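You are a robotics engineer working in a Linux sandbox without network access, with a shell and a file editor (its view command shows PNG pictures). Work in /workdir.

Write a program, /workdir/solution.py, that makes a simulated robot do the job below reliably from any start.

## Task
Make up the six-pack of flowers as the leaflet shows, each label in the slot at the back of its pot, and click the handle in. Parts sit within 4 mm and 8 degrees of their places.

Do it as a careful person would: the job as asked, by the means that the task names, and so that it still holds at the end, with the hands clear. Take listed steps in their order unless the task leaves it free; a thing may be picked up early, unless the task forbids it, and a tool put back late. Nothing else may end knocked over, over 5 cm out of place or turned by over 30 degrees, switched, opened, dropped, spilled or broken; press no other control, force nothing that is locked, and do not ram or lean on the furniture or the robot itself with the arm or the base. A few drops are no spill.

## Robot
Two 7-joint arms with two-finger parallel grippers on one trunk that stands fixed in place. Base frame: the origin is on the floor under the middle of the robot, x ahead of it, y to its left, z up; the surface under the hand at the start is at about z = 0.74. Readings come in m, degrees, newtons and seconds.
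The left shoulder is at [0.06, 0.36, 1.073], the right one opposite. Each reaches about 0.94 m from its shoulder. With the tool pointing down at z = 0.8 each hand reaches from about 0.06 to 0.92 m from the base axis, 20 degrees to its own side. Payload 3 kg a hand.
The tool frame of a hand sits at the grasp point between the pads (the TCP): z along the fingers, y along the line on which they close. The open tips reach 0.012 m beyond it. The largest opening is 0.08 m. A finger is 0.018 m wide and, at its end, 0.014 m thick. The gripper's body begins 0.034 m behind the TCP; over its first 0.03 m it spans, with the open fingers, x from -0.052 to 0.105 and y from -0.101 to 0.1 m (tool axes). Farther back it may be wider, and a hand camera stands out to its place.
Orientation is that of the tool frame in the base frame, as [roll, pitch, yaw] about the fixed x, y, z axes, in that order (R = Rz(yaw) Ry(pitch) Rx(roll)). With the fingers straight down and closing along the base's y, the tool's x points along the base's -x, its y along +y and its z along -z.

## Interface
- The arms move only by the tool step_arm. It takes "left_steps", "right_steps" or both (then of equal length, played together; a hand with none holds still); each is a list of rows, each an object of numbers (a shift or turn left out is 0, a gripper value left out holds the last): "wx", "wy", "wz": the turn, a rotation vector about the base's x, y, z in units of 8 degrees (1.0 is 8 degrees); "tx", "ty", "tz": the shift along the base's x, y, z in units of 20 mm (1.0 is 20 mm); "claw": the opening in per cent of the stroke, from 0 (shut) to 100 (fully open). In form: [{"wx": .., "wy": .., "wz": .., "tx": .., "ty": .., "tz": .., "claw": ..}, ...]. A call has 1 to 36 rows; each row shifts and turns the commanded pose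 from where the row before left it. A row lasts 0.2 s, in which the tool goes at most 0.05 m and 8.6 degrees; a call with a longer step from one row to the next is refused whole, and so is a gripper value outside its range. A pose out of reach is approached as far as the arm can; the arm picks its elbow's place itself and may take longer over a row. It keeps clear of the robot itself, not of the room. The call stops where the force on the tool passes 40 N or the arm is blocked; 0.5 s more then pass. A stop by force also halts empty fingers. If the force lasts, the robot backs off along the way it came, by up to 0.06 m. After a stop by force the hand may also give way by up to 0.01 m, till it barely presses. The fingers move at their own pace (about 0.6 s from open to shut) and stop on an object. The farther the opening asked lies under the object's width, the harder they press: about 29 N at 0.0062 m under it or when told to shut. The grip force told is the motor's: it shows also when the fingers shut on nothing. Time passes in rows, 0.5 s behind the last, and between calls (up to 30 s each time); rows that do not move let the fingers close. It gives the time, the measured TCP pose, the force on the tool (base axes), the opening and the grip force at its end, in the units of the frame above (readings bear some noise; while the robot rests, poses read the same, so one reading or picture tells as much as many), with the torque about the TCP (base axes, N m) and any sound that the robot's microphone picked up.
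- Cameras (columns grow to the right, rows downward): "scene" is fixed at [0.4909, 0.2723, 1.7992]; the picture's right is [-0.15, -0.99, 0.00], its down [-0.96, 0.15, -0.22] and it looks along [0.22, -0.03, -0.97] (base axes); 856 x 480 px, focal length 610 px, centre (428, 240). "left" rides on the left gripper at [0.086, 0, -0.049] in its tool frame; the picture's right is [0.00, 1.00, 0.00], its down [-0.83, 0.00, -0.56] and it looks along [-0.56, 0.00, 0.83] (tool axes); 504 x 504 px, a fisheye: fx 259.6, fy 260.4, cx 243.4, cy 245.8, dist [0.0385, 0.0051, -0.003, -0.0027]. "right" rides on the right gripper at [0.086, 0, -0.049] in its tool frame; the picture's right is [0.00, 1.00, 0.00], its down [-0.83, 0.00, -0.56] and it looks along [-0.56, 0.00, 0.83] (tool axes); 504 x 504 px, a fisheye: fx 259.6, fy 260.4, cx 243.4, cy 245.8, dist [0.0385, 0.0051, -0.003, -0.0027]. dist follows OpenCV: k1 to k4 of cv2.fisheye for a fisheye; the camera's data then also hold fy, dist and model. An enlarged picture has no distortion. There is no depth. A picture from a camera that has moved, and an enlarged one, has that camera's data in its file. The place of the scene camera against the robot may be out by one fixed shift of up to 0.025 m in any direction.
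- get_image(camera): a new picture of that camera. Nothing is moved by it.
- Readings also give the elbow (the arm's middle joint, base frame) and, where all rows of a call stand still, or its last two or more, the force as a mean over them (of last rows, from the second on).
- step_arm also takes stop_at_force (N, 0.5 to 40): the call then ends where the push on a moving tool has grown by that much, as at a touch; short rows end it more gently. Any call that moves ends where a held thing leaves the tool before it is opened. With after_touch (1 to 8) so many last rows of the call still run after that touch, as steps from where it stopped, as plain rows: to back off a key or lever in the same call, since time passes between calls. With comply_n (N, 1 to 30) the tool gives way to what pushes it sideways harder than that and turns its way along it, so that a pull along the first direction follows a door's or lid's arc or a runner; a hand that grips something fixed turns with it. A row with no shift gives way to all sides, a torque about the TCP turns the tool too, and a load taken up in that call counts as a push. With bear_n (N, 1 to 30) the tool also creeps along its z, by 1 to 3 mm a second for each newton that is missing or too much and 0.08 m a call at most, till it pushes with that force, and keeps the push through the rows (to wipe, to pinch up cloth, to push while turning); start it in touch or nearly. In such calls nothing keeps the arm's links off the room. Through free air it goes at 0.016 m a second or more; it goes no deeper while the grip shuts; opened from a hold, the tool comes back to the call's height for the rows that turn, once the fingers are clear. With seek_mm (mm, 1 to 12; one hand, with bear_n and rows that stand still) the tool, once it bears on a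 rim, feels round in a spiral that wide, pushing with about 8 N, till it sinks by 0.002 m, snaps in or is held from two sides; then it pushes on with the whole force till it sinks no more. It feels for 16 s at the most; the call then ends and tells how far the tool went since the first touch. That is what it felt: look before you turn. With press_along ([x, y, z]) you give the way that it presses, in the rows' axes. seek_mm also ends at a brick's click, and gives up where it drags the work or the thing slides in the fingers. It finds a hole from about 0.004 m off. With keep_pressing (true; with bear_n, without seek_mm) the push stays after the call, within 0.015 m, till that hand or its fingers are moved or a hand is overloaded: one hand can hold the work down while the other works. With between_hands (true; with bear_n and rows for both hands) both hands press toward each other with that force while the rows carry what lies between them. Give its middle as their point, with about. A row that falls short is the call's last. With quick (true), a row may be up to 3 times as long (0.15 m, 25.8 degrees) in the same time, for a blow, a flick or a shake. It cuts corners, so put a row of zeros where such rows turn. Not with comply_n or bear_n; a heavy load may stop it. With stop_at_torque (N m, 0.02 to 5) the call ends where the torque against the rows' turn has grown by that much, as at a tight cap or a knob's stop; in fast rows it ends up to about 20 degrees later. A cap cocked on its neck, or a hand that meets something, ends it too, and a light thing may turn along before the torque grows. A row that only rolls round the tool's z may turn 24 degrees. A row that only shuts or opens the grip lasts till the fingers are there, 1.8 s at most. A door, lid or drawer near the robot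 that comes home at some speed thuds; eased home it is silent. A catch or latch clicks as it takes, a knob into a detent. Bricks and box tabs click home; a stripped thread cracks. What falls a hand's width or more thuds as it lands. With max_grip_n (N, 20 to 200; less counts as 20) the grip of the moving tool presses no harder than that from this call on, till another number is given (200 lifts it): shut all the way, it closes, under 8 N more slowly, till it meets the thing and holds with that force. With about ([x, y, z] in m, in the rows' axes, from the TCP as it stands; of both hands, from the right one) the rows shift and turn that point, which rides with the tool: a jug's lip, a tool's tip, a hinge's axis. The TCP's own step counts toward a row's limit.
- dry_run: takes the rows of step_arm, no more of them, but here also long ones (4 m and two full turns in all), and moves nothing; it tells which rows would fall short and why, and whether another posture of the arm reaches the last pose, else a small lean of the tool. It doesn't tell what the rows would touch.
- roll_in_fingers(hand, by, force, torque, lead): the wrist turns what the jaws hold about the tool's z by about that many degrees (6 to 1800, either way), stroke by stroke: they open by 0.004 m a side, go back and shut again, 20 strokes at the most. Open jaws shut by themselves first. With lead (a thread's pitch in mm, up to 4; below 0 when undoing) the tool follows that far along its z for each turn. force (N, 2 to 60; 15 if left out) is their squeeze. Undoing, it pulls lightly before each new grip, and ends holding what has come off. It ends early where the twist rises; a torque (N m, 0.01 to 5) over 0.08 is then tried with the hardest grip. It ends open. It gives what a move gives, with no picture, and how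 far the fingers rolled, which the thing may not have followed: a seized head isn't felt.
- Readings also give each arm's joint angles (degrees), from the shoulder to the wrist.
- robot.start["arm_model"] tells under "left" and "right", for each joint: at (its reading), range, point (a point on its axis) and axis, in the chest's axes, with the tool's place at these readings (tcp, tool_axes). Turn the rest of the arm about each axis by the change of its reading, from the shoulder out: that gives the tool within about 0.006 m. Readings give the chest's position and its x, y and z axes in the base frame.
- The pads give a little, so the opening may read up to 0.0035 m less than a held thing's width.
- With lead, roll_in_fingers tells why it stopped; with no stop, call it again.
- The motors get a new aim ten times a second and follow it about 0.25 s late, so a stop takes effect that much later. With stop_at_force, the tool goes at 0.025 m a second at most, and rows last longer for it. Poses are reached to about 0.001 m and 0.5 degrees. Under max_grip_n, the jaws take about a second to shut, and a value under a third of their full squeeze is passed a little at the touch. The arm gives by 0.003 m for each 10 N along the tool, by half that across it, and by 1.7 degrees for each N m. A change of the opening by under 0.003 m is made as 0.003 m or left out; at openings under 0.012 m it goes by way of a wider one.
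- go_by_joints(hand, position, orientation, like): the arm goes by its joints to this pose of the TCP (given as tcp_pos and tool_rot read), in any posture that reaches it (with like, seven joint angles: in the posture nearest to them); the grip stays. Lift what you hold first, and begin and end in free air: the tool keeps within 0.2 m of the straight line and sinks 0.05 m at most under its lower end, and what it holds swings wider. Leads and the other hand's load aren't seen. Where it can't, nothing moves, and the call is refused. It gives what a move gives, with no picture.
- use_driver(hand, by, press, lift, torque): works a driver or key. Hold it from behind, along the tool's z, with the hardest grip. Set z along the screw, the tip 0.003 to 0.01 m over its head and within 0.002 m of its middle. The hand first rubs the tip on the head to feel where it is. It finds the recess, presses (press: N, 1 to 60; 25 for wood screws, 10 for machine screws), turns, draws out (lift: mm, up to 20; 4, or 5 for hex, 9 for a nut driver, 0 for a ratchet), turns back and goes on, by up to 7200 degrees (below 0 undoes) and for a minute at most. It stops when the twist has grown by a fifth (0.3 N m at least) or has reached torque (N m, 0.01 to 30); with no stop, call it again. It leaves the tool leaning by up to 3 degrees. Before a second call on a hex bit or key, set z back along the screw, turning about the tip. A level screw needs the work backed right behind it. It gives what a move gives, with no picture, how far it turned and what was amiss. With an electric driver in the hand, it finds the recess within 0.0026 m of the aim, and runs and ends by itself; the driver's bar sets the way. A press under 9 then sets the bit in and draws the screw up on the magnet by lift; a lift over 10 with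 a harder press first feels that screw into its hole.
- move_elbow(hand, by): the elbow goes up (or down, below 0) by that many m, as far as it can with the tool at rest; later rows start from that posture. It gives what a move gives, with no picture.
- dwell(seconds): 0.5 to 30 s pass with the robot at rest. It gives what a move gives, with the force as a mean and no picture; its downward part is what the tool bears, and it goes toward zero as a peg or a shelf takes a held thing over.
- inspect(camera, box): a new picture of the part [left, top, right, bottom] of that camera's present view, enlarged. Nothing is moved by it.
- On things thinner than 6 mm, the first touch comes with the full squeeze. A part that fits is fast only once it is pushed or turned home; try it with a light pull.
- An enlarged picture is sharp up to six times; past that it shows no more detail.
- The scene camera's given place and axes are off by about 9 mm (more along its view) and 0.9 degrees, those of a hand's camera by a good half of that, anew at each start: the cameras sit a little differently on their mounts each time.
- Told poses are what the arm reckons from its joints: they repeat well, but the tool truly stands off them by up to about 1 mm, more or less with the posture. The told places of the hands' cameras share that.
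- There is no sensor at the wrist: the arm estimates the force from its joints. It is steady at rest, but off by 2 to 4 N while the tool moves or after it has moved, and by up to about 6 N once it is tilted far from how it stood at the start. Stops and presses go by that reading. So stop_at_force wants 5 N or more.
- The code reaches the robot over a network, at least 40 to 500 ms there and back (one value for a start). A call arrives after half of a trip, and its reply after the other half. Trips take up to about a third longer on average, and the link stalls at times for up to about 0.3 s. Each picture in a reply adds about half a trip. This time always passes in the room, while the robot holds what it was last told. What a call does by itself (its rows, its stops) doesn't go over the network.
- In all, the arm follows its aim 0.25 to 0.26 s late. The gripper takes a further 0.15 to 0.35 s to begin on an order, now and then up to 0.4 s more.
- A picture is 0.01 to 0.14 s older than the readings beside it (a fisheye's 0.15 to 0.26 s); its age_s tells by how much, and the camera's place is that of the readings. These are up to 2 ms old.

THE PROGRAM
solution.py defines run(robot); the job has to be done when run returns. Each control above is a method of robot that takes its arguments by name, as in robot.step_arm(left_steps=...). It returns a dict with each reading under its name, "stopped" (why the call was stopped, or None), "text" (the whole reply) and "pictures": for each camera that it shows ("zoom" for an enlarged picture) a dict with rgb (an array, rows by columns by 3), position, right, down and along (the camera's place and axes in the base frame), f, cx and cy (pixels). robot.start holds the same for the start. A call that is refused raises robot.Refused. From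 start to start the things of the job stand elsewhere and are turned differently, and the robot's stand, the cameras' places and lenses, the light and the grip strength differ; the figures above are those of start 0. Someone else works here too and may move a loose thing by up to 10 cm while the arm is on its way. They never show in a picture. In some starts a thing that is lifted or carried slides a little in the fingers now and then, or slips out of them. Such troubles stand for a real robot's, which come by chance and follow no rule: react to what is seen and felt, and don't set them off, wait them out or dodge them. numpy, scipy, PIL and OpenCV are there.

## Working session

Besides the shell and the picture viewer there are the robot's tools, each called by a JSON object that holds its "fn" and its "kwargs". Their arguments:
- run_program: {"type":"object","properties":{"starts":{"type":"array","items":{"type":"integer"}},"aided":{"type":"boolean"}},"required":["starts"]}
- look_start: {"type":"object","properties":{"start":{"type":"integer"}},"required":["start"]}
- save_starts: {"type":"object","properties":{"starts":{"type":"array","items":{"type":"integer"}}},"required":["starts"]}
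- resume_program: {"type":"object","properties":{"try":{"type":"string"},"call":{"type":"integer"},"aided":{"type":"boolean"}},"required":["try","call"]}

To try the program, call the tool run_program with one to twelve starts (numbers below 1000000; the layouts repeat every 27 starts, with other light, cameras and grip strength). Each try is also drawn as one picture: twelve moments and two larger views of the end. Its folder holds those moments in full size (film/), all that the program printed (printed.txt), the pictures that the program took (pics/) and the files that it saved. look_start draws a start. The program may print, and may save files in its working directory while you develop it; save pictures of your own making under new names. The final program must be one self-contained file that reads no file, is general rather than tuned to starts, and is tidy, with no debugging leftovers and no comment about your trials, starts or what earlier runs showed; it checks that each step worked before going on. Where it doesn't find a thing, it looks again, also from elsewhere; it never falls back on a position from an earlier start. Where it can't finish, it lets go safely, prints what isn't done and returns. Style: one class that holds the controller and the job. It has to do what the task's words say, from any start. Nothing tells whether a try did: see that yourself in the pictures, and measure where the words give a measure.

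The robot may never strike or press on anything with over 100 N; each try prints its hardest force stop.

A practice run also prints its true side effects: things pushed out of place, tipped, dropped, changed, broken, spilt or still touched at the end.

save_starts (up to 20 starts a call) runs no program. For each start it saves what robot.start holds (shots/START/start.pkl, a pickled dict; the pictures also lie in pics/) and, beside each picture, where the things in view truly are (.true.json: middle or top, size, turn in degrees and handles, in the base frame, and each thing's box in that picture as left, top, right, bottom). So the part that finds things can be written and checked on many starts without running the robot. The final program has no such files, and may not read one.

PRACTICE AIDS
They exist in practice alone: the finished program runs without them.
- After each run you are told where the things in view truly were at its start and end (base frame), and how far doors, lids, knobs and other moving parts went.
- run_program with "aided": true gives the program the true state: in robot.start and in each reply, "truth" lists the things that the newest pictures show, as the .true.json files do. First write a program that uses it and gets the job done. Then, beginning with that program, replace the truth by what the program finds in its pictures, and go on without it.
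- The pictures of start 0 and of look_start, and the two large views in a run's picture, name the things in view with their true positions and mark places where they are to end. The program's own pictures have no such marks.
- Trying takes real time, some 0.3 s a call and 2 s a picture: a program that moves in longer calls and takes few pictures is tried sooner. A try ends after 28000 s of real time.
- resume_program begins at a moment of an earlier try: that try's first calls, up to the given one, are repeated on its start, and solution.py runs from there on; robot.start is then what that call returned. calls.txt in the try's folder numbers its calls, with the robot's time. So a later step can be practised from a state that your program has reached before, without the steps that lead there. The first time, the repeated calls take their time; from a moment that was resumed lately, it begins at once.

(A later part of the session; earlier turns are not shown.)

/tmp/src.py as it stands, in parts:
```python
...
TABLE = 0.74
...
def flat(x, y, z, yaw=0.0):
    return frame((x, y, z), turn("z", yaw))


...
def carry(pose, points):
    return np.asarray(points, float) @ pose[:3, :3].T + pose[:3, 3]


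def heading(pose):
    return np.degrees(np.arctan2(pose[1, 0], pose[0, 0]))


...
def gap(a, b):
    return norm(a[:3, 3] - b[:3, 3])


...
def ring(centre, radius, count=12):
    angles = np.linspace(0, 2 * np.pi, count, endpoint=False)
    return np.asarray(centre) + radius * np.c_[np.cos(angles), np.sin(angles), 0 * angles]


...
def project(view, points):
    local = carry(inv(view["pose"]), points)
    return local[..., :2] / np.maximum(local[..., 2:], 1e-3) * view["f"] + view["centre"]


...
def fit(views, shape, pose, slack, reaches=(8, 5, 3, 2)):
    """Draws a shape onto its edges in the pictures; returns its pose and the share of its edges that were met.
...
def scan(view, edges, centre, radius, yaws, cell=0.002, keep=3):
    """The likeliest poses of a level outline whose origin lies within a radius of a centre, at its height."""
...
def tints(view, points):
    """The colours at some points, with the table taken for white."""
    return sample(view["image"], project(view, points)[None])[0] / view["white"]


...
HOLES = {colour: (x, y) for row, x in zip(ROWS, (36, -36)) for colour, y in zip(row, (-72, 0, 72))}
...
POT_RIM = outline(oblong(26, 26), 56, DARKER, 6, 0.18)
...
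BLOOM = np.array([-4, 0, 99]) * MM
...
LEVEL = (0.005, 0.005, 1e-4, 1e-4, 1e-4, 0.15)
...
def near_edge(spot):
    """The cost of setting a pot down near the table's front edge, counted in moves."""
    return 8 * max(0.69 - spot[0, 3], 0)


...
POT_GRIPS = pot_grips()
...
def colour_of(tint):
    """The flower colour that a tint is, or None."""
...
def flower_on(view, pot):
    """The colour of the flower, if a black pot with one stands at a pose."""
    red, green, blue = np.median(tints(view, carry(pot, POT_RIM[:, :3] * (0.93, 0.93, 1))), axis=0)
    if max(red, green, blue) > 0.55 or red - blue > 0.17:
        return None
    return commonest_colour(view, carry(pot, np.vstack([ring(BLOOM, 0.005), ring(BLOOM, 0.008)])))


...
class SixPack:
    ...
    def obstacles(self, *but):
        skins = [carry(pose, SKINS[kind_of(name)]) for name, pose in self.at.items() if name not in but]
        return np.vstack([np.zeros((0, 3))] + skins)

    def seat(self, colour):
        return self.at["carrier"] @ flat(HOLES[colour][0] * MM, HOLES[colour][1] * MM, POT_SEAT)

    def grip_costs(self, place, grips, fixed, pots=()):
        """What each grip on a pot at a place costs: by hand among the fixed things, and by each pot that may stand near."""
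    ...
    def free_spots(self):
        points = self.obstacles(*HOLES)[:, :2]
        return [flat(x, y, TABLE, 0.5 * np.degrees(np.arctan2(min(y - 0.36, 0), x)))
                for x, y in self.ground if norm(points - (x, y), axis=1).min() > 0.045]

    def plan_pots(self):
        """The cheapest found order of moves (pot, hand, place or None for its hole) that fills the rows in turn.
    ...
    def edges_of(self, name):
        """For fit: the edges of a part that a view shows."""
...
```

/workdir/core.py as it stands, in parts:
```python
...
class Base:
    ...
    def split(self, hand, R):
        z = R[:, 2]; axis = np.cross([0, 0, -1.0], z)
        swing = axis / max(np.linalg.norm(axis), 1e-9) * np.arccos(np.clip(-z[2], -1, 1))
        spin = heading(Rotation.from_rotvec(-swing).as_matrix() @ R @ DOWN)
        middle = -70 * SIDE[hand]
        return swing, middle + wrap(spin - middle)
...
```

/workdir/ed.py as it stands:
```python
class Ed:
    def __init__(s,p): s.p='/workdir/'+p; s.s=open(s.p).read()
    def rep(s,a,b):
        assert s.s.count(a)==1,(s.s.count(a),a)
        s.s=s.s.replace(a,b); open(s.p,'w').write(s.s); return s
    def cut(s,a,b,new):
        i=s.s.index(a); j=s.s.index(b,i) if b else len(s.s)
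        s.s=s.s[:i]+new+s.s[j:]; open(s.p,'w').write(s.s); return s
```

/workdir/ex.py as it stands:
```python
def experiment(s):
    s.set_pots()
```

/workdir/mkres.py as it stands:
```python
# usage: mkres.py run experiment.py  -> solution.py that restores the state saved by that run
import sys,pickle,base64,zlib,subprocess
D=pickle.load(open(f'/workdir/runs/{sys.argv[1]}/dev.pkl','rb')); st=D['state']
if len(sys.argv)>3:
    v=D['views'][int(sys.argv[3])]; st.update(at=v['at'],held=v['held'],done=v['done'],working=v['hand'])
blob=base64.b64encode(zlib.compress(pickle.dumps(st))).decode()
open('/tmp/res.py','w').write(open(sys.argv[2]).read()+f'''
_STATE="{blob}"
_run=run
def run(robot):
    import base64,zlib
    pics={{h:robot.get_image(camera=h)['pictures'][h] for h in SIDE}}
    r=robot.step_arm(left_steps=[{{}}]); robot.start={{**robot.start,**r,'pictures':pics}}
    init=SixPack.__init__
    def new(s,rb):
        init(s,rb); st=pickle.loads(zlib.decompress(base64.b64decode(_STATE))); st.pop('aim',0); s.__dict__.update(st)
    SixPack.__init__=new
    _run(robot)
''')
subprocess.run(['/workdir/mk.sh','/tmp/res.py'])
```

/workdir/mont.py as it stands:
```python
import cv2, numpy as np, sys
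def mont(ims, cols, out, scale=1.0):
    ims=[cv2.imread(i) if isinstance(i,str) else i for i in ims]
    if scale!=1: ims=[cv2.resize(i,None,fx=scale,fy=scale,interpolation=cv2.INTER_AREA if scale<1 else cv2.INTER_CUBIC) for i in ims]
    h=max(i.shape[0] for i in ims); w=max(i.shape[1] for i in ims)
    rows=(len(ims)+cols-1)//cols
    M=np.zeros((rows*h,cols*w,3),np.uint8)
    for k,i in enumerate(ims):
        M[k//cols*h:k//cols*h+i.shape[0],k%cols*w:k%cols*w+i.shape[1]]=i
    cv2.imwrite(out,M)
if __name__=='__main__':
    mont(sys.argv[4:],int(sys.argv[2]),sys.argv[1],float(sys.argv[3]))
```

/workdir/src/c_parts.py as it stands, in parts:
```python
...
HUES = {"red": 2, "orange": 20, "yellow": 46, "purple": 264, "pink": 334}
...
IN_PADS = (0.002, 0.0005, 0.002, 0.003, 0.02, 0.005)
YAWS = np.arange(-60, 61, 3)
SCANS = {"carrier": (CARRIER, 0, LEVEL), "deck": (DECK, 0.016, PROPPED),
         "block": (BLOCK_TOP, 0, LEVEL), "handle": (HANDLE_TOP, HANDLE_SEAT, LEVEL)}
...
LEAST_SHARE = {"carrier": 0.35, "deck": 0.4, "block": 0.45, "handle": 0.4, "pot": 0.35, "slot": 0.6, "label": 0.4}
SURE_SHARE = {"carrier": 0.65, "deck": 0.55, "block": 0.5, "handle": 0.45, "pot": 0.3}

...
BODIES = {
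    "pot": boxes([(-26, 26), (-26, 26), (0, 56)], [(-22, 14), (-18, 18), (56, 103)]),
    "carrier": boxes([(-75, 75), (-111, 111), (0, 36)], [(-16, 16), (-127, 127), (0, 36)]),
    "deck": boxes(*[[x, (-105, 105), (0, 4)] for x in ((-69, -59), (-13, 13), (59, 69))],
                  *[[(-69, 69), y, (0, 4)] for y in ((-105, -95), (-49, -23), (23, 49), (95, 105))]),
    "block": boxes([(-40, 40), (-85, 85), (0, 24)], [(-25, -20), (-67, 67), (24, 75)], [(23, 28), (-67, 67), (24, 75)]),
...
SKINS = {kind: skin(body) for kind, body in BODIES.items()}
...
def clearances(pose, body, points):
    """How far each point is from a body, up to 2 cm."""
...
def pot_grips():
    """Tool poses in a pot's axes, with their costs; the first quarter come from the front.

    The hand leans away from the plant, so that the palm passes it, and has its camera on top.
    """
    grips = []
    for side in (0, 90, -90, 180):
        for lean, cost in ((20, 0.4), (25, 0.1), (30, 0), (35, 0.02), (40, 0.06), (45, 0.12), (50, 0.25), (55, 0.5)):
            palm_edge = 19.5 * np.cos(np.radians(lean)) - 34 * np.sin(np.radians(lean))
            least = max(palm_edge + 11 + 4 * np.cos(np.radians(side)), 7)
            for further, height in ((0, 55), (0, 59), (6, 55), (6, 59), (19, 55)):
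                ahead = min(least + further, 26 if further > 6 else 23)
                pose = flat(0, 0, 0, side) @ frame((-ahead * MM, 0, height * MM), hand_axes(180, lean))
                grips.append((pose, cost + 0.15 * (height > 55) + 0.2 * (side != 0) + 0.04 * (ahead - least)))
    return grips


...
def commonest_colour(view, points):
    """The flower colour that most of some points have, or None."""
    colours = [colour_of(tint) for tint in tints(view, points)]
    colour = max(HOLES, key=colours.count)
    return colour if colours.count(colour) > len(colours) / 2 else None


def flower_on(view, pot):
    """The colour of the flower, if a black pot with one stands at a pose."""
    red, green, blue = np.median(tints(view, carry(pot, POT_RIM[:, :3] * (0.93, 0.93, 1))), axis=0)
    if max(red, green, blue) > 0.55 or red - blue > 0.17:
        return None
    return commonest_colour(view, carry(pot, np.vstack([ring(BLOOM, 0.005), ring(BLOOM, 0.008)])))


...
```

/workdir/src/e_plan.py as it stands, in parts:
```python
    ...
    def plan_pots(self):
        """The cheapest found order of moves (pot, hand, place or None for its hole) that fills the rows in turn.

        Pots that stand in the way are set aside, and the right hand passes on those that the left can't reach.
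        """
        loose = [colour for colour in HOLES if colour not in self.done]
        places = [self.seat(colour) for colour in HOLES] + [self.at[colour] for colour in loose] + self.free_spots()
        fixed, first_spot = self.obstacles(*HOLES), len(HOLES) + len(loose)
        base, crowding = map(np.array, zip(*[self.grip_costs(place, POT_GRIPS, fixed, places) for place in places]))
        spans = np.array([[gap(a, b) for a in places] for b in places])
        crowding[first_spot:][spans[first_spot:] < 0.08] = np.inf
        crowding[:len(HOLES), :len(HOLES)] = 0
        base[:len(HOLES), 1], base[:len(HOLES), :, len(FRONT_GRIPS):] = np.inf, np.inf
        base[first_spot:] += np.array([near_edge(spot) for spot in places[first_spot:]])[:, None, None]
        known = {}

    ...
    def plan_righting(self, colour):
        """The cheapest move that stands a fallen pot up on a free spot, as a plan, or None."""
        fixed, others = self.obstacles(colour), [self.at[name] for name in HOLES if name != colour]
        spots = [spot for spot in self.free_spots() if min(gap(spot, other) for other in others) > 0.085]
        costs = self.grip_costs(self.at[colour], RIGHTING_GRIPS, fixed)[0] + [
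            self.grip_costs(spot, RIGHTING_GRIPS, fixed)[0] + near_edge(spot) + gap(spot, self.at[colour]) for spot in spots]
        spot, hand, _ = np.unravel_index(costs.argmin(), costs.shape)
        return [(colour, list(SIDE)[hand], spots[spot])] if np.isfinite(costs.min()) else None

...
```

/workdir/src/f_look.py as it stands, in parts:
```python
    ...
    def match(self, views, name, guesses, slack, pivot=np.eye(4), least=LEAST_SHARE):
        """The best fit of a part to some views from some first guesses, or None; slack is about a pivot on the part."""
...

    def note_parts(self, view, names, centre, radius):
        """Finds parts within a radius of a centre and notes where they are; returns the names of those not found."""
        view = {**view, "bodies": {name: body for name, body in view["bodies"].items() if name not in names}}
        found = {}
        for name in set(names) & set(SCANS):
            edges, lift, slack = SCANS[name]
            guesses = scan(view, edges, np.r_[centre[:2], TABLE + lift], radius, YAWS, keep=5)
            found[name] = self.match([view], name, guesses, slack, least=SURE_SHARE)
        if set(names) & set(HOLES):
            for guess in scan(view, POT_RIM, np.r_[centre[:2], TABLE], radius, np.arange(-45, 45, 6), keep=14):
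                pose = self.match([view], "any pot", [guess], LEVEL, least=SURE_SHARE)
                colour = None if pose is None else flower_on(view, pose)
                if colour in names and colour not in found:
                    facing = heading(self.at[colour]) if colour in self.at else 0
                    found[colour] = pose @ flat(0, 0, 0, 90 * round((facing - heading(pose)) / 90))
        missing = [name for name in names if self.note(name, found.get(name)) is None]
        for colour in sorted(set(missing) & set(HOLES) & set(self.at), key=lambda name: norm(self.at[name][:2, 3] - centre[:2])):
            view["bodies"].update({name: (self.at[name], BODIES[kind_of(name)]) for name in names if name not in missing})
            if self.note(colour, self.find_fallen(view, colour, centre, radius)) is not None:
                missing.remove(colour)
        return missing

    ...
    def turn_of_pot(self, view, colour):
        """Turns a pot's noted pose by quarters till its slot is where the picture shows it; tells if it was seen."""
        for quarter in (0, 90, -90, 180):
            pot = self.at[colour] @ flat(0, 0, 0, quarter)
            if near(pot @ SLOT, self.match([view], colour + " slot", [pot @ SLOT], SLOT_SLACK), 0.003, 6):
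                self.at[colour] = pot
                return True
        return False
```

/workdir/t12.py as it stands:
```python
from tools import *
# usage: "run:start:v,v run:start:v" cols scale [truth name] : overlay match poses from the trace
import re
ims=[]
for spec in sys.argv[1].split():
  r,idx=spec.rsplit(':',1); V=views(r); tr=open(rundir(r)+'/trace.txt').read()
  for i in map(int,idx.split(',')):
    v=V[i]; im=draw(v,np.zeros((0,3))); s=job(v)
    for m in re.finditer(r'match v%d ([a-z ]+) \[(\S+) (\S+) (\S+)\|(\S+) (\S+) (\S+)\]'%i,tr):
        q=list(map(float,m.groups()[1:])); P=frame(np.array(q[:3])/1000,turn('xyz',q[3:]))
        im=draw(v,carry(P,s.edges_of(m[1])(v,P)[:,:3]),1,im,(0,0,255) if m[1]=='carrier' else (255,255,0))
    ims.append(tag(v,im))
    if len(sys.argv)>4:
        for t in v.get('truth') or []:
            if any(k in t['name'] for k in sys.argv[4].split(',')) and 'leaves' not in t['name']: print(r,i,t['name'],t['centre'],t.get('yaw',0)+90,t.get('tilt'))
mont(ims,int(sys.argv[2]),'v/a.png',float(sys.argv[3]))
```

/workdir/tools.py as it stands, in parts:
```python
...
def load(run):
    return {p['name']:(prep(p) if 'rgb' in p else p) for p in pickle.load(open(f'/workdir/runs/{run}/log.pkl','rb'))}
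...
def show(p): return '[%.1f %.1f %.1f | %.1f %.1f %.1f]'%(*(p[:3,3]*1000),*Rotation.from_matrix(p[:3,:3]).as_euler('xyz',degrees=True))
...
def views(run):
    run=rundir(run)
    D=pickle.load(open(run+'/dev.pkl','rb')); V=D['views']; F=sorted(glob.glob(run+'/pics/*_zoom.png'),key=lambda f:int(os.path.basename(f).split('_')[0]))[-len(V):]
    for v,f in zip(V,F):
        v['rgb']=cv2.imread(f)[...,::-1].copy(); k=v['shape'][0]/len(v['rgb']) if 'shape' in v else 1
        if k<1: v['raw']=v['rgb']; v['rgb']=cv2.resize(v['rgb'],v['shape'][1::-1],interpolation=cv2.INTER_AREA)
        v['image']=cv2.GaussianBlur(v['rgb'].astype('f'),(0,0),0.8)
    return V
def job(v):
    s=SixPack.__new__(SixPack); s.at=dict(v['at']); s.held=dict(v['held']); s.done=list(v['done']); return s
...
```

{"fn": "resume_program", "kwargs": {"try": "023_start66", "call": 84, "aided": true}}

```text
start 66: the program ran to its end; ended at 349 s after 56 calls; force stops 0; side effects: none; picture: runs/030_start66/film.png
truly, at the start (base frame, m): plant carrier middle [0.729, 0.211, 0.758], turned -93.0 degrees; pot deck middle [0.637, 0.529, 0.758], turned -100.0 degrees; red flower middle [0.838, -0.087, 0.768], turned -107.0 degrees; red label middle [0.588, -0.037, 0.78], turned -103.0 degrees; yellow flower middle [0.732, -0.165, 0.768], turned -93.0 degrees; yellow label middle [0.625, -0.102, 0.78], turned -103.0 degrees; purple flower middle [0.763, 0.011, 0.768], turned -91.0 degrees; purple label middle [0.65, 0.005, 0.78], turned -103.0 degrees; white flower middle [0.928, -0.121, 0.768], turned -101.0 degrees; white label middle [0.579, -0.091, 0.78], turned -103.0 degrees; orange flower middle [0.759, -0.069, 0.768], turned -103.0 degrees; orange label middle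 [0.603, 0.016, 0.78], turned -103.0 degrees; pink flower middle [0.843, -0.002, 0.768], turned -99.0 degrees; pink label middle [0.638, -0.048, 0.78], turned -103.0 degrees; carrier handle middle [0.842, 0.507, 0.819], turned -88.0 degrees; yellow flower leaves middle [0.729, -0.163, 0.822], turned to 0.0 degrees (shut 0.0, open 75.0)
truly, at the end (base frame, m): plant carrier middle [0.729, 0.211, 0.758], turned -93.0 degrees; pot deck middle [0.729, 0.21, 0.771], turned -93.0 degrees; red flower middle [0.838, -0.087, 0.768], turned -107.0 degrees; red label middle [0.588, -0.037, 0.78], turned -103.0 degrees; yellow flower middle [0.765, 0.208, 0.773], turned -93.0 degrees; yellow label middle [0.625, -0.102, 0.78], turned -103.0 degrees; purple flower middle [0.762, 0.136, 0.773], turned -93.0 degrees; purple label middle [0.65, 0.005, 0.78], turned -103.0 degrees; white flower middle [0.928, -0.121, 0.768], turned -101.0 degrees; white label middle [0.579, -0.091, 0.78], turned -103.0 degrees; orange flower middle [0.569, 0.091, 0.768], turned -103.0 degrees; orange label middle [0.603, 0.016, 0.78], turned -103.0 degrees; pink flower middle [0.806, -0.186, 0.768], turned 73.0 degrees; pink label middle [0.638, -0.048, 0.78], turned -103.0 degrees; carrier handle middle [0.842, 0.507, 0.819], turned -88.0 degrees; deck rest middle [0.637, 0.529, 0.748], turned -100.0 degrees
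truly, parts that move: yellow flower leaves turns from 0 (shut) to 75 (open) degrees: 0 at the start, 0 to 0 on the way, 0 at the end; purple flower leaves turns from 0 (shut) to 75 (open) degrees: -0 at the start, -0 to -0 on the way, -0 at the end; orange flower leaves turns from 0 (shut) to 75 (open) degrees: -0 at the start, -0 to -0 on the way, -0 at the end; pink flower leaves turns from 0 (shut) to 75 (open) degrees: -0 at the start, -0 to -0 on the way, -0 at the end; red flower leaves turns from 0 (shut) to 75 (open) degrees: 0 at the start, 0 to 0 on the way, 0 at the end
se RuntimeError("not found: " + ", ".join(names))
RuntimeError: not found: pink
```

```bash
cd /workdir; cut -c1-170 runs/030_start66/trace.txt | sed -n '12,60p'
```

```text
  8 claw left 0.07 -> 0.0699
  8 > search (pink)
 10    TRUE pink flower [0.771, 0.044, 0.763] 12 tilt 83 was [0.843, -0.002, 0.768]
 10  match v2 pink [796.7 50.2 758.8|-0.0 82.2 -168.5] 0.69
 10 < search v2
 10 > search (red pink orange white)
 13  match v3 pink [796.6 46.7 758.8|-0.0 82.2 -166.0] 0.70
 13 < search v3
 13 plan_righting pink -> ((pink right [808.7 -188.7 740.0|0.0 0.0 -17.1]))
 13 > take_pot pink right [808.7 -188.7 740.0|0.0 0.0 -17.1]
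 15  match v4 pink [797.1 47.3 758.8|-0.0 82.2 -168.4] 0.62
 17  match v5 pink [797.3 47.3 758.9|-0.0 82.2 -168.4] 0.61
 19  claw right 0 -> 0.0519
 19 < take_pot True
 19 > put_pot pink right [808.7 -188.7 740.0|0.0 0.0 -17.1]
 22    HELD pink true-believed(tool) [1.2 1.9 0.7] tilt 2 believed 0.0 w 0.0519
 22  match v6 pink [812.3 -189.3 799.9|0.1 -0.4 -17.2] 0.53
 24  move right STOP [788.5 -182.7 795.6|-179.9 45.2 162.9] err [ 0.5  0.3 10.1] F [-0.3 -0.4 -0.1] w 0.0519 2 (right hand): touch; the commanded pose now l
 25  claw right 0.058 -> 0.0577
 27    TRUE pink flower [0.806, -0.186, 0.768] 163 tilt 0 was [0.809, -0.187, 0.826]
 27  match v7 pink [806.1 -186.9 740.1|0.0 0.0 -17.2] 0.67
 27 < put_pot True
 27 plan_pots -> None
 27 > search (red pink orange white)
 28  move_elbow right [33.7, 42.7, -24.5, 99.1, -70.6, 10.2, 105.0]
 32 < search v8
 32 plan_pots -> None
 32 > search (red pink orange white)
 34  match v10 pink None 0.46
 34  match v10 orange None 0.46
 36  match v11 pink None 0.41
 36  match v11 orange None 0.41
 38  match v12 pink None 0.54
 38  match v12 orange None 0.54
 42  match v14 pink None 0.44
 42  match v14 orange None 0.44
 48  match v16 pink None 0.46
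 53 Error RuntimeError('not found: pink')
 53 end (deck yellow purple) {left[9.5 -2.5 5.2|-0.3 0.0 0.1] right[1.9 -2.4 0.2|-0.4 -0.2 0.1]} clock 349.1
```

```bash
cd /workdir && python3 t12.py "030:66:6,7,8,10,11,12" 3 0.8; cat > t18.py <<'EOF'
from tools import *
V=views('030:66'); st=pickle.load(open('runs/030_start66/dev.pkl','rb'))['state']
v=V[8]; s=job(v); s.ground=st['ground']
for c in HOLES: print(c,show(s.at[c]))
t=time.time(); print(s.plan_pots(),time.time()-t)
for c in ('red','pink','white','orange'):
    b,cr=s.grip_costs(s.at[c],POT_GRIPS,s.obstacles(*HOLES),[s.at[n] for n in HOLES if n!=c])
    tot=b+cr.sum(0); print(c,b.reshape(2,4,-1).min(2).round(1).tolist(),tot.reshape(2,4,-1).min(2).round(1).tolist())
EOF
python3 t18.py
```

```text
purple [761.2 137.6 745.0 | 0.0 0.0 -3.0]
yellow [765.0 209.5 745.0 | 0.0 0.0 -3.0]
red [836.6 -90.5 740.0 | 0.0 0.0 -15.9]
pink [806.1 -186.9 740.1 | 0.0 0.0 -17.2]
orange [930.8 -11.4 740.0 | 0.0 -0.0 -3.6]
white [925.8 -124.1 740.0 | 0.0 0.0 -12.1]
None 7.231224536895752
red [[0.3, inf, inf, inf], [0.0, inf, inf, inf]] [[0.6, inf, inf, inf], [0.6, inf, inf, inf]]
pink [[inf, inf, inf, inf], [0.0, inf, inf, inf]] [[inf, inf, inf, inf], [0.4, inf, inf, inf]]
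white [[inf, inf, inf, inf], [0.5, inf, inf, inf]] [[inf, inf, inf, inf], [inf, inf, inf, inf]]
orange [[inf, inf, inf, inf], [inf, inf, inf, inf]] [[inf, inf, inf, inf], [inf, inf, inf, inf]]
```

View /workdir/v/a.png

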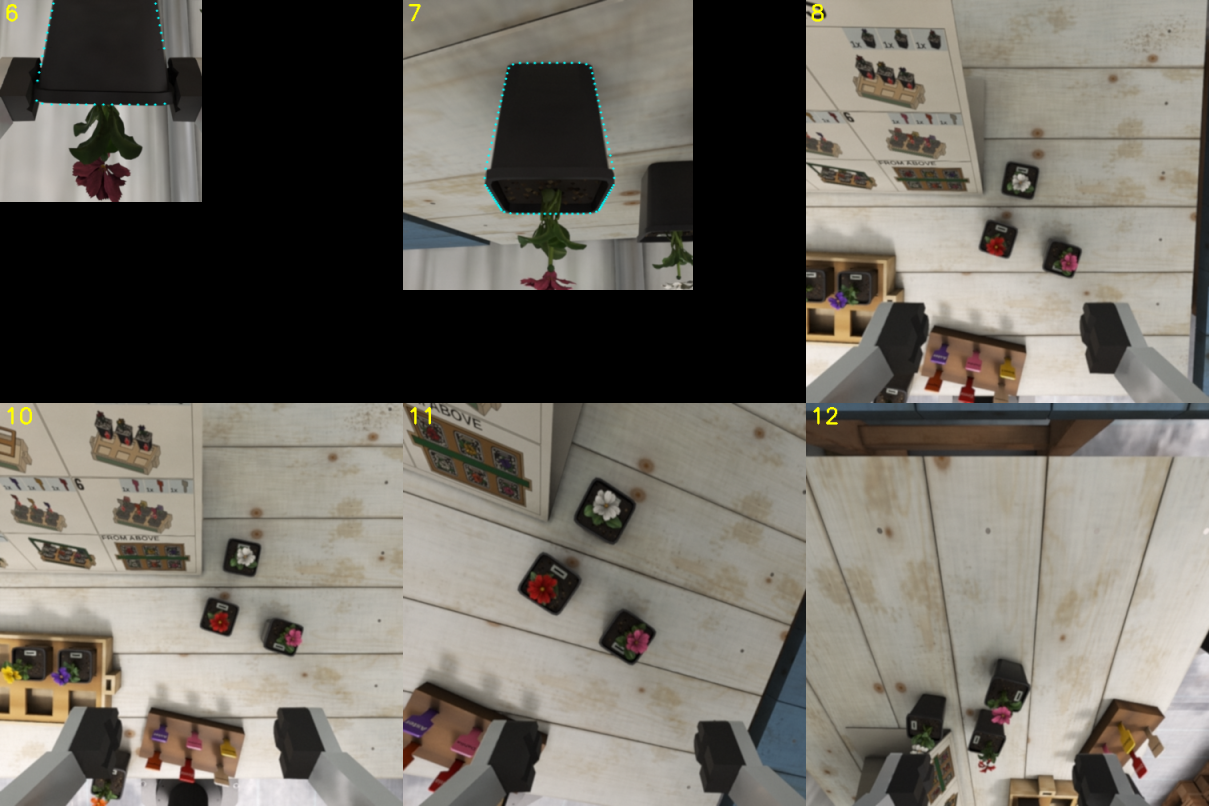

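```bash
cd /workdir && cat > t19.py <<'EOF'
from tools import *
import tools
def cands(v,centre,radius=.24):
    s=job(v); view={**v,'bodies':{n:b for n,b in v['bodies'].items() if n not in HOLES or n in s.done}}
    T={t['name'].split()[0]:np.array(t['centre']) for t in v['truth'] or [] if t['name'].endswith('flower')}
    out=[]
    for guess in scan(view, POT_RIM, np.r_[centre[:2], TABLE], radius, np.arange(-45, 45, 6), keep=14):
        pose,share=fit([view],s.edges_of('any pot'),guess,LEVEL)
        true=[n for n,c in T.items() if norm(c[:2]-pose[:2,3])<.008]
        if share>.25 or true:
            t=tints(view, carry(pose, POT_RIM[:, :3] * (0.93, 0.93, 1)))
            cols=[colour_of(x) for x in tints(view,carry(pose, np.vstack([ring(BLOOM, 0.005), ring(BLOOM, 0.008)])))]
            out.append((true,round(share,2),(pose[:2,3]*1000).round(),np.percentile(t.max(1),(50,75)).round(2),np.percentile(t[:,0]-t[:,2],(50,75)).round(2),flower_on(view,pose),{c:cols.count(c) for c in set(cols)}))
    return out
if __name__=='__main__':
  V=views('030:66')
  for i in (8,10,11):
    print('v',i)
    for c in cands(V[i],np.array([.8,-.08])):
        if c[0] or c[5]: print(*c)
  v=V[11]; u=project(v,[.806,-.187,.8]).astype(int); cv2.imwrite('v/a.png',cv2.resize(v['rgb'][u[1]-50:u[1]+50,u[0]-50:u[0]+50,::-1],None,fx=4,fy=4,interpolation=cv2.INTER_CUBIC))
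EOF
python3 t19.py
```

```text
v 8
['white'] 0.93 [ 927. -124.] [0.29 0.32] [-0.  0.] white {'white': 24}
['pink'] 0.75 [ 805. -189.] [0.31 0.36] [-0.    0.01] pink {None: 7, 'orange': 1, 'white': 1, 'red': 2, 'pink': 13}
['red'] 0.71 [835. -89.] [0.39 0.59] [-0.    0.01] red {'red': 21, 'orange': 3}
['pink'] 0.62 [ 802. -188.] [0.41 0.81] [0.   0.03] None {None: 8, 'white': 4, 'red': 1, 'pink': 9, 'yellow': 2}
['purple'] 0.0 [758. 138.] [0.45 0.63] [0.04 0.1 ] purple {None: 3, 'white': 1, 'red': 1, 'pink': 3, 'purple': 16}
['red'] 0.24 [845. -89.] [0.53 0.63] [0.02 0.07] None {'red': 16, 'orange': 8}
['pink'] 0.4 [ 810. -190.] [0.44 0.54] [-0.    0.02] pink {'red': 4, 'pink': 19, 'yellow': 1}
v 10
['white'] 0.9 [ 926. -124.] [0.29 0.31] [-0.  0.] white {'white': 24}
['pink'] 0.77 [ 804. -189.] [0.33 0.43] [0.   0.02] None {None: 8, 'white': 1, 'red': 2, 'pink': 11, 'yellow': 2}
['red'] 0.84 [836. -90.] [0.37 0.47] [0.   0.01] red {'red': 24}
[] 0.52 [770. 127.] [0.37 0.43] [0.14 0.19] purple {None: 7, 'purple': 14, 'white': 3}
['pink'] 0.7 [ 805. -189.] [0.33 0.45] [0.   0.02] None {None: 8, 'orange': 1, 'white': 1, 'red': 2, 'pink': 11, 'yellow': 1}
['purple'] 0.0 [758. 138.] [0.49 0.73] [0.04 0.11] purple {'red': 1, 'pink': 1, 'purple': 19, 'orange': 3}
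['red'] 0.21 [844. -90.] [0.6  0.81] [0.02 0.09] None {'red': 17, 'orange': 7}
[] 0.55 [769. 129.] [0.36 0.41] [0.11 0.15] purple {None: 6, 'purple': 17, 'white': 1}
[] 0.75 [774. 154.] [0.5  0.69] [0.07 0.15] orange {None: 11, 'orange': 13}
v 11
['pink'] 0.87 [ 806. -190.] [0.24 0.29] [-0.  0.] None {None: 10, 'red': 2, 'pink': 11, 'orange': 1}
['white'] 0.96 [ 928. -124.] [0.18 0.21] [-0.01 -0.  ] white {'white': 24}
['red'] 0.87 [838. -90.] [0.27 0.3 ] [-0.01 -0.  ] red {'red': 24}
['pink'] 0.35 [ 805. -182.] [0.57 0.69] [0.02 0.05] None {None: 12, 'red': 2, 'pink': 7, 'white': 3}
```

View /workdir/v/a.png

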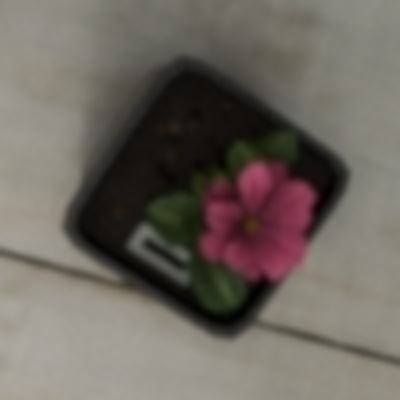

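```bash
cd /workdir && cat > /tmp/e.py <<'EOF'
import sys; sys.path.insert(0,'/workdir')
from ed import Ed
c=Ed('src/c_parts.py')
c.rep('''    if max(red, green, blue) > 0.55 or red - blue > 0.17:
        return None
    return commonest_colour(view, carry(pot, np.vstack([ring(BLOOM, 0.005), ring(BLOOM, 0.008)])))
''','''    if max(red, green, blue) > 0.55 or red - blue > 0.08:
        return None
    petals = np.vstack([ring(BLOOM, 0.005), ring(BLOOM, 0.008)])
    colours = (commonest_colour(view, carry(pot @ flat(0, 0, 0, quarter), petals)) for quarter in QUARTERS)
    return next(filter(None, colours), None)
''')
c.rep('''YAWS = np.arange(-60, 61, 3)
''','''YAWS, QUARTERS = np.arange(-60, 61, 3), (0, 90, -90, 180)
''')
c.rep('for side in (0, 90, -90, 180):','for side in QUARTERS:')
c.rep('''"handle": 0.45, "pot": 0.3}''','''"handle": 0.45, "pot": 0.35}''')
f=Ed('src/f_look.py')
f.rep('for quarter in (0, 90, -90, 180):','for quarter in QUARTERS:')
f.cut('    def note_parts(','        missing = [name','''    def find_pots(self, view, centre, radius):
        """The pots that stand within a radius of a centre, by their flowers' colours."""
        guesses = scan(view, POT_RIM, np.r_[centre[:2], TABLE], radius, np.arange(-45, 45, 6), keep=14)
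        fits = [fit([view], self.edges_of("any pot"), guess, LEVEL) for guess in guesses]
        found, carrier = {}, carry(self.at["carrier"], SKINS["carrier"])
        for pose, share in sorted(fits, key=lambda found: found[1]):
            colour = flower_on(view, pose) if share > SURE_SHARE["pot"] else None
            if colour is None or gap(self.at.get(colour, pose), pose) > 0.3:
                continue
            if (clearances(pose, BODIES["pot"][:1] * 0.7, carrier) > 0).all() or min(gap(pose, self.seat(hole)) for hole in HOLES) < 0.008:
                facing = heading(self.at.get(colour, np.eye(4)))
                found[colour] = pose @ flat(0, 0, 0, 90 * round((facing - heading(pose)) / 90))
        return found

    def note_parts(self, view, names, centre, radius):
        """Finds parts within a radius of a centre and notes where they are; returns the names of those not found."""
        view = {**view, "bodies": {name: body for name, body in view["bodies"].items() if name not in names}}
        found = self.find_pots(view, centre, radius) if set(names) & set(HOLES) else {}
        for name in set(names) & set(SCANS):
            edges, lift, slack = SCANS[name]
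            guesses = scan(view, edges, np.r_[centre[:2], TABLE + lift], radius, YAWS, keep=5)
            found[name] = self.match([view], name, guesses, slack, least=SURE_SHARE)
''')
EOF
python3 /tmp/e.py; cat > t18.py <<'EOF'
from tools import *
V=views('030:66'); st=pickle.load(open('runs/030_start66/dev.pkl','rb'))['state']
for i in (3,8,9,10,11,12,13,14):
    v=V[i]; s=job(v); s.at['orange']=flat(.569,.092,TABLE,-13)
    view={**v,'bodies':{n:b for n,b in v['bodies'].items() if n not in HOLES or n in s.done}}
    print(i,{k:show(p) for k,p in s.find_pots(view,np.array([.78,-.05]),.26).items()})
s=job(V[7]); s.ground=st['ground']
for h in (163,73,-107):
    s.at['pink']=flat(.806,-.187,TABLE,h); t=time.time(); p=s.plan_pots()
    print(h,p and [(c,hd[0],None if q is None else (q[:2,3]*1000).round().tolist()) for c,hd,q in p],time.time()-t)
EOF
python3 t18.py
```

```text
3 {'white': '[925.8 -124.1 740.0 | 0.0 0.0 -12.0]', 'red': '[836.6 -90.4 740.0 | 0.0 0.0 -15.7]'}
8 {'pink': '[805.4 -189.2 740.0 | 0.0 -0.0 -16.4]', 'red': '[835.2 -89.4 740.0 | 0.0 -0.0 -18.4]', 'white': '[926.6 -123.7 740.0 | 0.0 -0.0 -10.3]'}
9 {'red': '[836.9 -89.7 740.0 | 0.0 -0.0 -15.3]', 'purple': '[762.1 134.8 740.0 | 0.0 0.0 -6.1]', 'white': '[804.7 -189.4 740.0 | 0.0 -0.0 -16.9]'}
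10 {'pink': '[804.5 -189.1 740.0 | 0.0 -0.0 -17.4]', 'red': '[836.1 -90.2 740.0 | 0.0 -0.0 -15.4]', 'white': '[926.3 -124.3 740.0 | 0.0 0.0 -10.3]'}
11 {'pink': '[805.6 -189.5 740.0 | 0.0 -0.0 -17.1]', 'red': '[837.6 -89.8 740.0 | -0.0 -0.0 -16.9]', 'white': '[928.0 -123.6 740.0 | -0.0 0.0 -11.5]'}
12 {'red': '[837.2 -87.1 740.0 | -0.0 -0.0 -19.5]', 'white': '[927.3 -121.7 740.0 | -0.0 -0.0 -14.4]'}
13 {'white': '[927.3 -121.9 740.0 | 0.0 0.0 -13.5]', 'red': '[837.0 -90.0 740.0 | -0.0 0.0 -17.2]', 'pink': '[805.3 -188.6 740.0 | 0.0 -0.0 -17.7]'}
14 {'white': '[926.4 -123.7 740.0 | -0.0 0.0 -11.3]', 'red': '[837.3 -90.1 740.0 | -0.0 0.0 -17.4]', 'pink': '[805.4 -189.3 740.0 | -0.0 0.0 -18.5]'}
163 None 6.777606248855591
73 None 6.958156585693359
-107 None 6.709726333618164
```

```bash
cd /workdir && cat > t18.py <<'EOF'
from tools import *
V=views('030:66'); st=pickle.load(open('runs/030_start66/dev.pkl','rb'))['state']
s=job(V[7]); s.ground=st['ground']; s.at['pink']=flat(.806,-.187,TABLE,163)
for c in HOLES: print(c,show(s.at[c]))
print(np.array(s.ground).min(0),np.array(s.ground).max(0),len(s.free_spots()))
fixed=s.obstacles(*HOLES)
for sp in s.free_spots():
    b,cr=s.grip_costs(sp,POT_GRIPS,fixed,[s.at[n] for n in HOLES if n!='pink'])
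    t=(b+cr.sum(0)).reshape(2,4,-1).min(2)
    if np.isfinite(t[:,1:]).any(): print((sp[:2,3]*1000).round(),t.round(1).tolist())
EOF
python3 t18.py
```

```text
purple [761.2 137.6 745.0 | 0.0 0.0 -3.0]
yellow [765.0 209.5 745.0 | 0.0 0.0 -3.0]
red [836.6 -90.5 740.0 | 0.0 0.0 -15.9]
pink [806.0 -187.0 740.0 | 0.0 0.0 163.0]
orange [930.8 -11.4 740.0 | 0.0 -0.0 -3.6]
white [925.8 -124.1 740.0 | 0.0 0.0 -12.1]
[ 0.569 -0.269] [0.869 0.451] 77
[ 809. -269.] [[inf, inf, inf, inf], [0.0, inf, 0.9, inf]]
[809.  51.] [[inf, inf, 1.4, inf], [inf, inf, inf, inf]]
[ 779. -269.] [[inf, inf, inf, inf], [0.0, inf, 0.2, inf]]
[ 779. -229.] [[inf, inf, inf, inf], [0.0, inf, 0.3, inf]]
[ 779. -189.] [[0.6, inf, inf, inf], [0.0, inf, 0.6, inf]]
[779. -29.] [[0.0, inf, 0.6, inf], [0.0, inf, inf, inf]]
[779.  11.] [[1.3, inf, 0.2, inf], [1.3, inf, inf, inf]]
[779.  51.] [[inf, inf, 1.1, inf], [inf, inf, inf, inf]]
[ 749. -269.] [[inf, inf, inf, inf], [0.0, inf, 0.2, 0.3]]
[ 749. -149.] [[0.0, inf, inf, inf], [0.0, inf, 0.6, inf]]
[749. -69.] [[0.0, inf, 0.7, inf], [0.0, inf, inf, inf]]
[749. -29.] [[0.0, inf, 0.2, inf], [0.0, inf, inf, inf]]
[749.  11.] [[0.5, 1.2, 0.2, inf], [0.5, inf, inf, inf]]
[749. 411.] [[0.0, 0.5, 0.7, inf], [inf, inf, inf, inf]]
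[749. 451.] [[0.0, inf, 0.7, inf], [inf, inf, inf, inf]]
[ 719. -269.] [[1.0, inf, inf, inf], [0.0, inf, 0.2, 0.2]]
[ 719. -149.] [[0.0, inf, inf, inf], [0.0, inf, 0.7, 0.3]]
[ 719. -109.] [[0.5, inf, inf, inf], [0.5, inf, inf, 0.3]]
[719. -69.] [[0.6, inf, 3.2, inf], [0.6, inf, 1.2, 0.6]]
[719. -29.] [[0.4, 1.1, 0.3, inf], [0.4, inf, 1.1, inf]]
[719.  11.] [[0.2, 0.8, 0.2, inf], [0.2, inf, inf, inf]]
[ 689. -269.] [[0.1, inf, inf, inf], [0.0, inf, 0.2, 0.2]]
[ 689. -229.] [[0.0, inf, inf, inf], [0.0, inf, 0.2, 0.2]]
[ 689. -149.] [[0.3, inf, inf, inf], [0.3, inf, 0.8, 0.2]]
[ 689. -109.] [[0.2, inf, inf, inf], [0.2, inf, 0.8, 0.2]]
[ 659. -269.] [[0.0, inf, inf, inf], [0.0, inf, 0.2, 0.2]]
[ 659. -229.] [[0.0, inf, inf, inf], [0.0, inf, 0.2, 0.2]]
[659. 371.] [[0.0, 0.2, 0.2, 0.5], [inf, inf, inf, inf]]
[ 629. -269.] [[0.0, inf, inf, inf], [0.0, inf, 0.2, 0.2]]
[ 629. -229.] [[0.6, inf, inf, inf], [0.6, inf, 0.2, 0.2]]
[ 629. -189.] [[0.3, inf, inf, inf], [0.3, inf, 0.4, 0.2]]
[629. 371.] [[0.0, 0.2, 0.2, 0.2], [inf, inf, inf, inf]]
[ 599. -269.] [[0.0, inf, inf, inf], [0.0, inf, 0.2, 0.2]]
[ 599. -229.] [[0.1, inf, inf, inf], [0.1, inf, 0.2, 0.2]]
[ 599. -189.] [[0.6, inf, inf, inf], [0.6, inf, 0.6, 0.2]]
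[599. 131.] [[0.0, 0.2, 0.3, 0.5], [0.0, inf, inf, 0.7]]
[599. 171.] [[0.0, 0.2, 0.3, 0.2], [0.0, inf, inf, inf]]
[599. 211.] [[0.0, 0.2, 0.2, 0.2], [0.0, inf, inf, inf]]
[599. 251.] [[0.0, 0.2, 0.2, 0.2], [0.0, inf, inf, inf]]
[599. 291.] [[0.0, 0.2, 0.2, 0.2], [0.0, inf, inf, inf]]
[599. 331.] [[0.0, 0.2, 0.2, 0.2], [1.5, inf, inf, inf]]
[599. 371.] [[0.0, 0.2, 0.2, 0.2], [inf, inf, inf, inf]]
[569.  91.] [[0.0, 0.4, 0.2, 0.6], [0.0, inf, 0.2, 0.6]]
[569. 131.] [[0.0, 0.2, 0.2, 0.4], [0.0, inf, 0.6, 0.4]]
[569. 331.] [[0.1, 0.2, 0.2, 0.2], [0.4, inf, inf, inf]]
[569. 371.] [[0.1, 0.2, 0.2, 0.2], [inf, inf, inf, inf]]
```

```bash
cd /workdir && cat > /tmp/e.py <<'EOF'
import sys; sys.path.insert(0,'/workdir')
from ed import Ed
c=Ed('src/c_parts.py')
c.rep('''    colours = (commonest_colour(view, carry(pot @ flat(0, 0, 0, quarter), petals)) for quarter in QUARTERS)
    return next(filter(None, colours), None)
''','''    colours = [commonest_colour(view, carry(pot @ flat(0, 0, 0, quarter), petals)) for quarter in QUARTERS]
    # Seen from the side, the table behind a flower would pass for white petals.
    from_above = view["pose"][2, 3] - pot[2, 3] > 0.85 * gap(view["pose"], pot)
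    return next((colour for colour in colours if colour in HUES), "white" if "white" in colours and from_above else None)
''')
EOF
python3 /tmp/e.py; cat > t18.py <<'EOF'
from tools import *
V=views('030:66'); st=pickle.load(open('runs/030_start66/dev.pkl','rb'))['state']
for i in (3,8,9,10,11,12,13,14):
    v=V[i]; s=job(v); s.at['orange']=flat(.569,.092,TABLE,-13)
    view={**v,'bodies':{n:b for n,b in v['bodies'].items() if n not in HOLES or n in s.done}}
    print(i,{k:(p[:2,3]*1000).round().tolist() for k,p in s.find_pots(view,np.array([.78,-.05]),.26).items()})
s=job(V[7]); s.ground=st['ground']; s.at['orange']=flat(.569,.092,TABLE,-13)
for h in (163,73,-107):
    s.at['pink']=flat(.806,-.187,TABLE,h); t=time.time(); p=s.plan_pots()
    print(h,p and [(c,hd[0],None if q is None else (q[:2,3]*1000).round().tolist()) for c,hd,q in p],time.time()-t)
EOF
python3 t18.py
```

```text
3 {'white': [926.0, -124.0], 'red': [837.0, -90.0]}
8 {'pink': [805.0, -189.0], 'red': [835.0, -89.0], 'white': [927.0, -124.0]}
9 {'red': [837.0, -90.0], 'purple': [762.0, 135.0], 'white': [928.0, -123.0], 'pink': [805.0, -189.0]}
10 {'pink': [804.0, -189.0], 'red': [836.0, -90.0], 'white': [926.0, -124.0]}
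11 {'pink': [806.0, -190.0], 'red': [838.0, -90.0], 'white': [928.0, -124.0]}
12 {'red': [837.0, -87.0], 'pink': [805.0, -188.0]}
13 {'white': [927.0, -122.0], 'red': [837.0, -90.0], 'pink': [805.0, -189.0]}
14 {'white': [926.0, -124.0], 'red': [837.0, -90.0], 'pink': [805.0, -189.0]}
163 [('red', 'l', None), ('orange', 'l', None), ('pink', 'r', [719.0, -149.0]), ('pink', 'l', None), ('white', 'r', [839.0, -29.0]), ('white', 'l', None)] 6.093304395675659
73 [('red', 'l', None), ('orange', 'l', None), ('pink', 'r', [689.0, -229.0]), ('pink', 'l', None), ('white', 'r', [839.0, -29.0]), ('white', 'l', None)] 6.039246082305908
-107 None 6.801655530929565
```

```bash
cd /workdir && cat > /tmp/e.py <<'EOF'
import sys; sys.path.insert(0,'/workdir')
from ed import Ed
e=Ed('src/e_plan.py')
e.rep('''        places = [self.seat(colour) for colour in HOLES] + [self.at[colour] for colour in loose] + self.free_spots()
''','''        spots = self.free_spots()
        spots += [spot @ flat(0, 0, 0, 90 * quarters) for spot in spots[::3]
                  for quarters in {round(heading(self.at[colour]) / 90) for colour in loose} - {0}]
        places = [self.seat(colour) for colour in HOLES] + [self.at[colour] for colour in loose] + spots
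''')
e.rep('''near_edge(spot) + gap(spot, self.at[colour]) for spot in spots]''','''near_edge(spot) + 3 * gap(spot, self.at["carrier"]) for spot in spots]''')
EOF
python3 /tmp/e.py; python3 t18.py | tail -3;  python3 mkres.py 023_start66 ex.py 29
```

```text
163 [('red', 'l', None), ('orange', 'l', None), ('pink', 'r', [719.0, -149.0]), ('pink', 'l', None), ('white', 'r', [839.0, -29.0]), ('white', 'l', None)] 9.191177368164062
73 [('red', 'l', None), ('orange', 'l', None), ('pink', 'r', [689.0, -229.0]), ('white', 'r', [839.0, -29.0]), ('pink', 'l', None), ('white', 'l', None)] 9.194809675216675
-107 [('red', 'l', None), ('orange', 'l', None), ('pink', 'r', [749.0, -29.0]), ('pink', 'l', None), ('white', 'r', [839.0, -29.0]), ('white', 'l', None)] 9.20653247833252
```

{"fn": "resume_program", "kwargs": {"try": "023_start66", "call": 84, "aided": true}}

```text
start 66: the program ran to its end; ended at 604 s after 164 calls; force stops 0; side effects: none; picture: runs/031_start66/film.png
truly, at the start (base frame, m): plant carrier middle [0.729, 0.211, 0.758], turned -93.0 degrees; pot deck middle [0.637, 0.529, 0.758], turned -100.0 degrees; red flower middle [0.838, -0.087, 0.768], turned -107.0 degrees; red label middle [0.588, -0.037, 0.78], turned -103.0 degrees; yellow flower middle [0.732, -0.165, 0.768], turned -93.0 degrees; yellow label middle [0.625, -0.102, 0.78], turned -103.0 degrees; purple flower middle [0.763, 0.011, 0.768], turned -91.0 degrees; purple label middle [0.65, 0.005, 0.78], turned -103.0 degrees; white flower middle [0.928, -0.121, 0.768], turned -101.0 degrees; white label middle [0.579, -0.091, 0.78], turned -103.0 degrees; orange flower middle [0.759, -0.069, 0.768], turned -103.0 degrees; orange label middle [0.603,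 0.016, 0.78], turned -103.0 degrees; pink flower middle [0.843, -0.002, 0.768], turned -99.0 degrees; pink label middle [0.638, -0.048, 0.78], turned -103.0 degrees; carrier handle middle [0.842, 0.507, 0.819], turned -88.0 degrees; yellow flower leaves middle [0.729, -0.163, 0.822], turned to 0.0 degrees (shut 0.0, open 75.0)
truly, at the end (base frame, m): plant carrier middle [0.729, 0.211, 0.758], turned -93.0 degrees; pot deck middle [0.729, 0.21, 0.771], turned -93.0 degrees; red flower middle [0.769, 0.281, 0.773], turned -93.0 degrees; red label middle [0.589, -0.037, 0.78], turned -103.0 degrees; yellow flower middle [0.765, 0.209, 0.773], turned -93.0 degrees; yellow label middle [0.626, -0.102, 0.78], turned -103.0 degrees; purple flower middle [0.762, 0.137, 0.773], turned -93.0 degrees; purple label middle [0.65, 0.006, 0.78], turned -103.0 degrees; white flower middle [0.696, 0.284, 0.773], turned -93.0 degrees; white label middle [0.579, -0.091, 0.78], turned -103.0 degrees; orange flower middle [0.693, 0.211, 0.773], turned -93.0 degrees; orange label middle [0.602, 0.017, 0.78], turned -102.0 degrees; pink flower middle [0.689, 0.14, 0.773], turned -93.0 degrees; pink label middle [0.638, -0.048, 0.78], turned -103.0 degrees; carrier handle middle [0.842, 0.507, 0.819], turned -88.0 degrees; white flower leaves middle [0.691, 0.284, 0.827], turned to -0.0 degrees (shut 0.0, open 75.0)
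truly, parts that move: yellow flower leaves turns from 0 (shut) to 75 (open) degrees: 0 at the start, 0 to 0 on the way, 0 at the end; orange flower leaves turns from 0 (shut) to 75 (open) degrees: -0 at the start, -0 to -0 on the way, -0 at the end; pink flower leaves turns from 0 (shut) to 75 (open) degrees: -0 at the start, -0 to -0 on the way, -0 at the end; red flower leaves turns from 0 (shut) to 75 (open) degrees: 0 at the start, 0 to 0 on the way, 0 at the end; white flower leaves turns from 0 (shut) to 75 (open) degrees: -0 at the start, -0 to 0.5 on the way, -0 at the end; purple flower leaves turns from 0 (shut) to 75 (open) degrees: -0 at the start, -0 to -0 on the way, -0 at the end
```

```bash
cd /workdir; grep -E "> (take_pot|search)|False|SLIP|plan_|SHORT|TEXT|Error" runs/031_start66/trace.txt | cut -c1-150 | head -60
```

```text
  0 plan_pots -> ((pink left [868.7 51.3 740.0|0.0 0.0 -9.8]) (red left None) (orange left None) (pink left None) (white right [838.7 -28.7 740.0|0.0 
  0 > take_pot pink left [868.7 51.3 740.0|0.0 0.0 -9.8]
 13 > take_pot red left None
 19 < take_pot False
 19 > search (red pink orange white)
 22 plan_pots -> ((red left None) (orange left None) (pink left None) (white right [838.7 -28.7 740.0|0.0 0.0 -12.4]) (white left None))
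 22 > take_pot red left None
 28  move left SHORT [832.2 -86.7 804.1|179.8 -45.7 -17.2] err [ 1.4 -2.8  9. ] F [-0.1  1.4 -1. ] w 0.0696 
 29  move left SHORT [822.2 -79.1 820.4|-179.6 -44.4 -17.6] err [-1.6  2.5 -9.9] F [1.9 0.1 0.2] w 0.0696 
 29 < take_pot False
 29 > search (red pink orange white)
 32 plan_pots -> ((red left None) (orange left None) (pink left None) (white right [838.7 -28.7 740.0|0.0 0.0 -12.4]) (white left None))
 32 > take_pot red left None
 38  move left SHORT [831.7 -86.9 804.9|179.6 -45.7 -16.9] err [ 0.9 -3.   9.8] F [-0.1  1.   0.3] w 0.0696 
 39  move left SHORT [823.1 -78.3 820.0|-179.7 -44.5 -17.4] err [-0.9  3.1 -9.6] F [ 0.6 -0.3 -1.2] w 0.0696 
 39 < take_pot False
 39 > search (red pink orange white)
 42 plan_pots -> ((red left None) (orange left None) (pink left None) (white right [838.7 -28.7 740.0|0.0 0.0 -12.4]) (white left None))
 42 > take_pot red left None
 57 > take_pot orange left None
 77 > take_pot pink left None
 91 > take_pot white right [838.7 -28.7 740.0|0.0 0.0 -12.4]
 99  TEXT stopped in row 14 (right hand): the held thing left the tool; the commanded pose is now the measured one
 99  SLIP [831.4 -27.9 855.0|-179.7 -50.0 -12.5] 0.0371
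100 > search (white)
106 > search (white)
108 plan_righting white -> ((white right [598.7 211.3 740.0|0.0 0.0 -7.0]))
108 > take_pot white right [598.7 211.3 740.0|0.0 0.0 -7.0]
113 < take_pot False
113 > search (white)
115 plan_righting white -> ((white right [598.7 211.3 740.0|0.0 0.0 -7.0]))
115 > take_pot white right [598.7 211.3 740.0|0.0 0.0 -7.0]
120 < take_pot False
120 > search (white)
122 plan_righting white -> ((white right [598.7 211.3 740.0|0.0 0.0 -7.0]))
122 > take_pot white right [598.7 211.3 740.0|0.0 0.0 -7.0]
127 < take_pot False
127 > search (white)
129 plan_righting white -> ((white right [598.7 211.3 740.0|0.0 0.0 -7.0]))
129 > take_pot white right [598.7 211.3 740.0|0.0 0.0 -7.0]
143 plan_pots -> ((white left None))
143 > take_pot white left None
```

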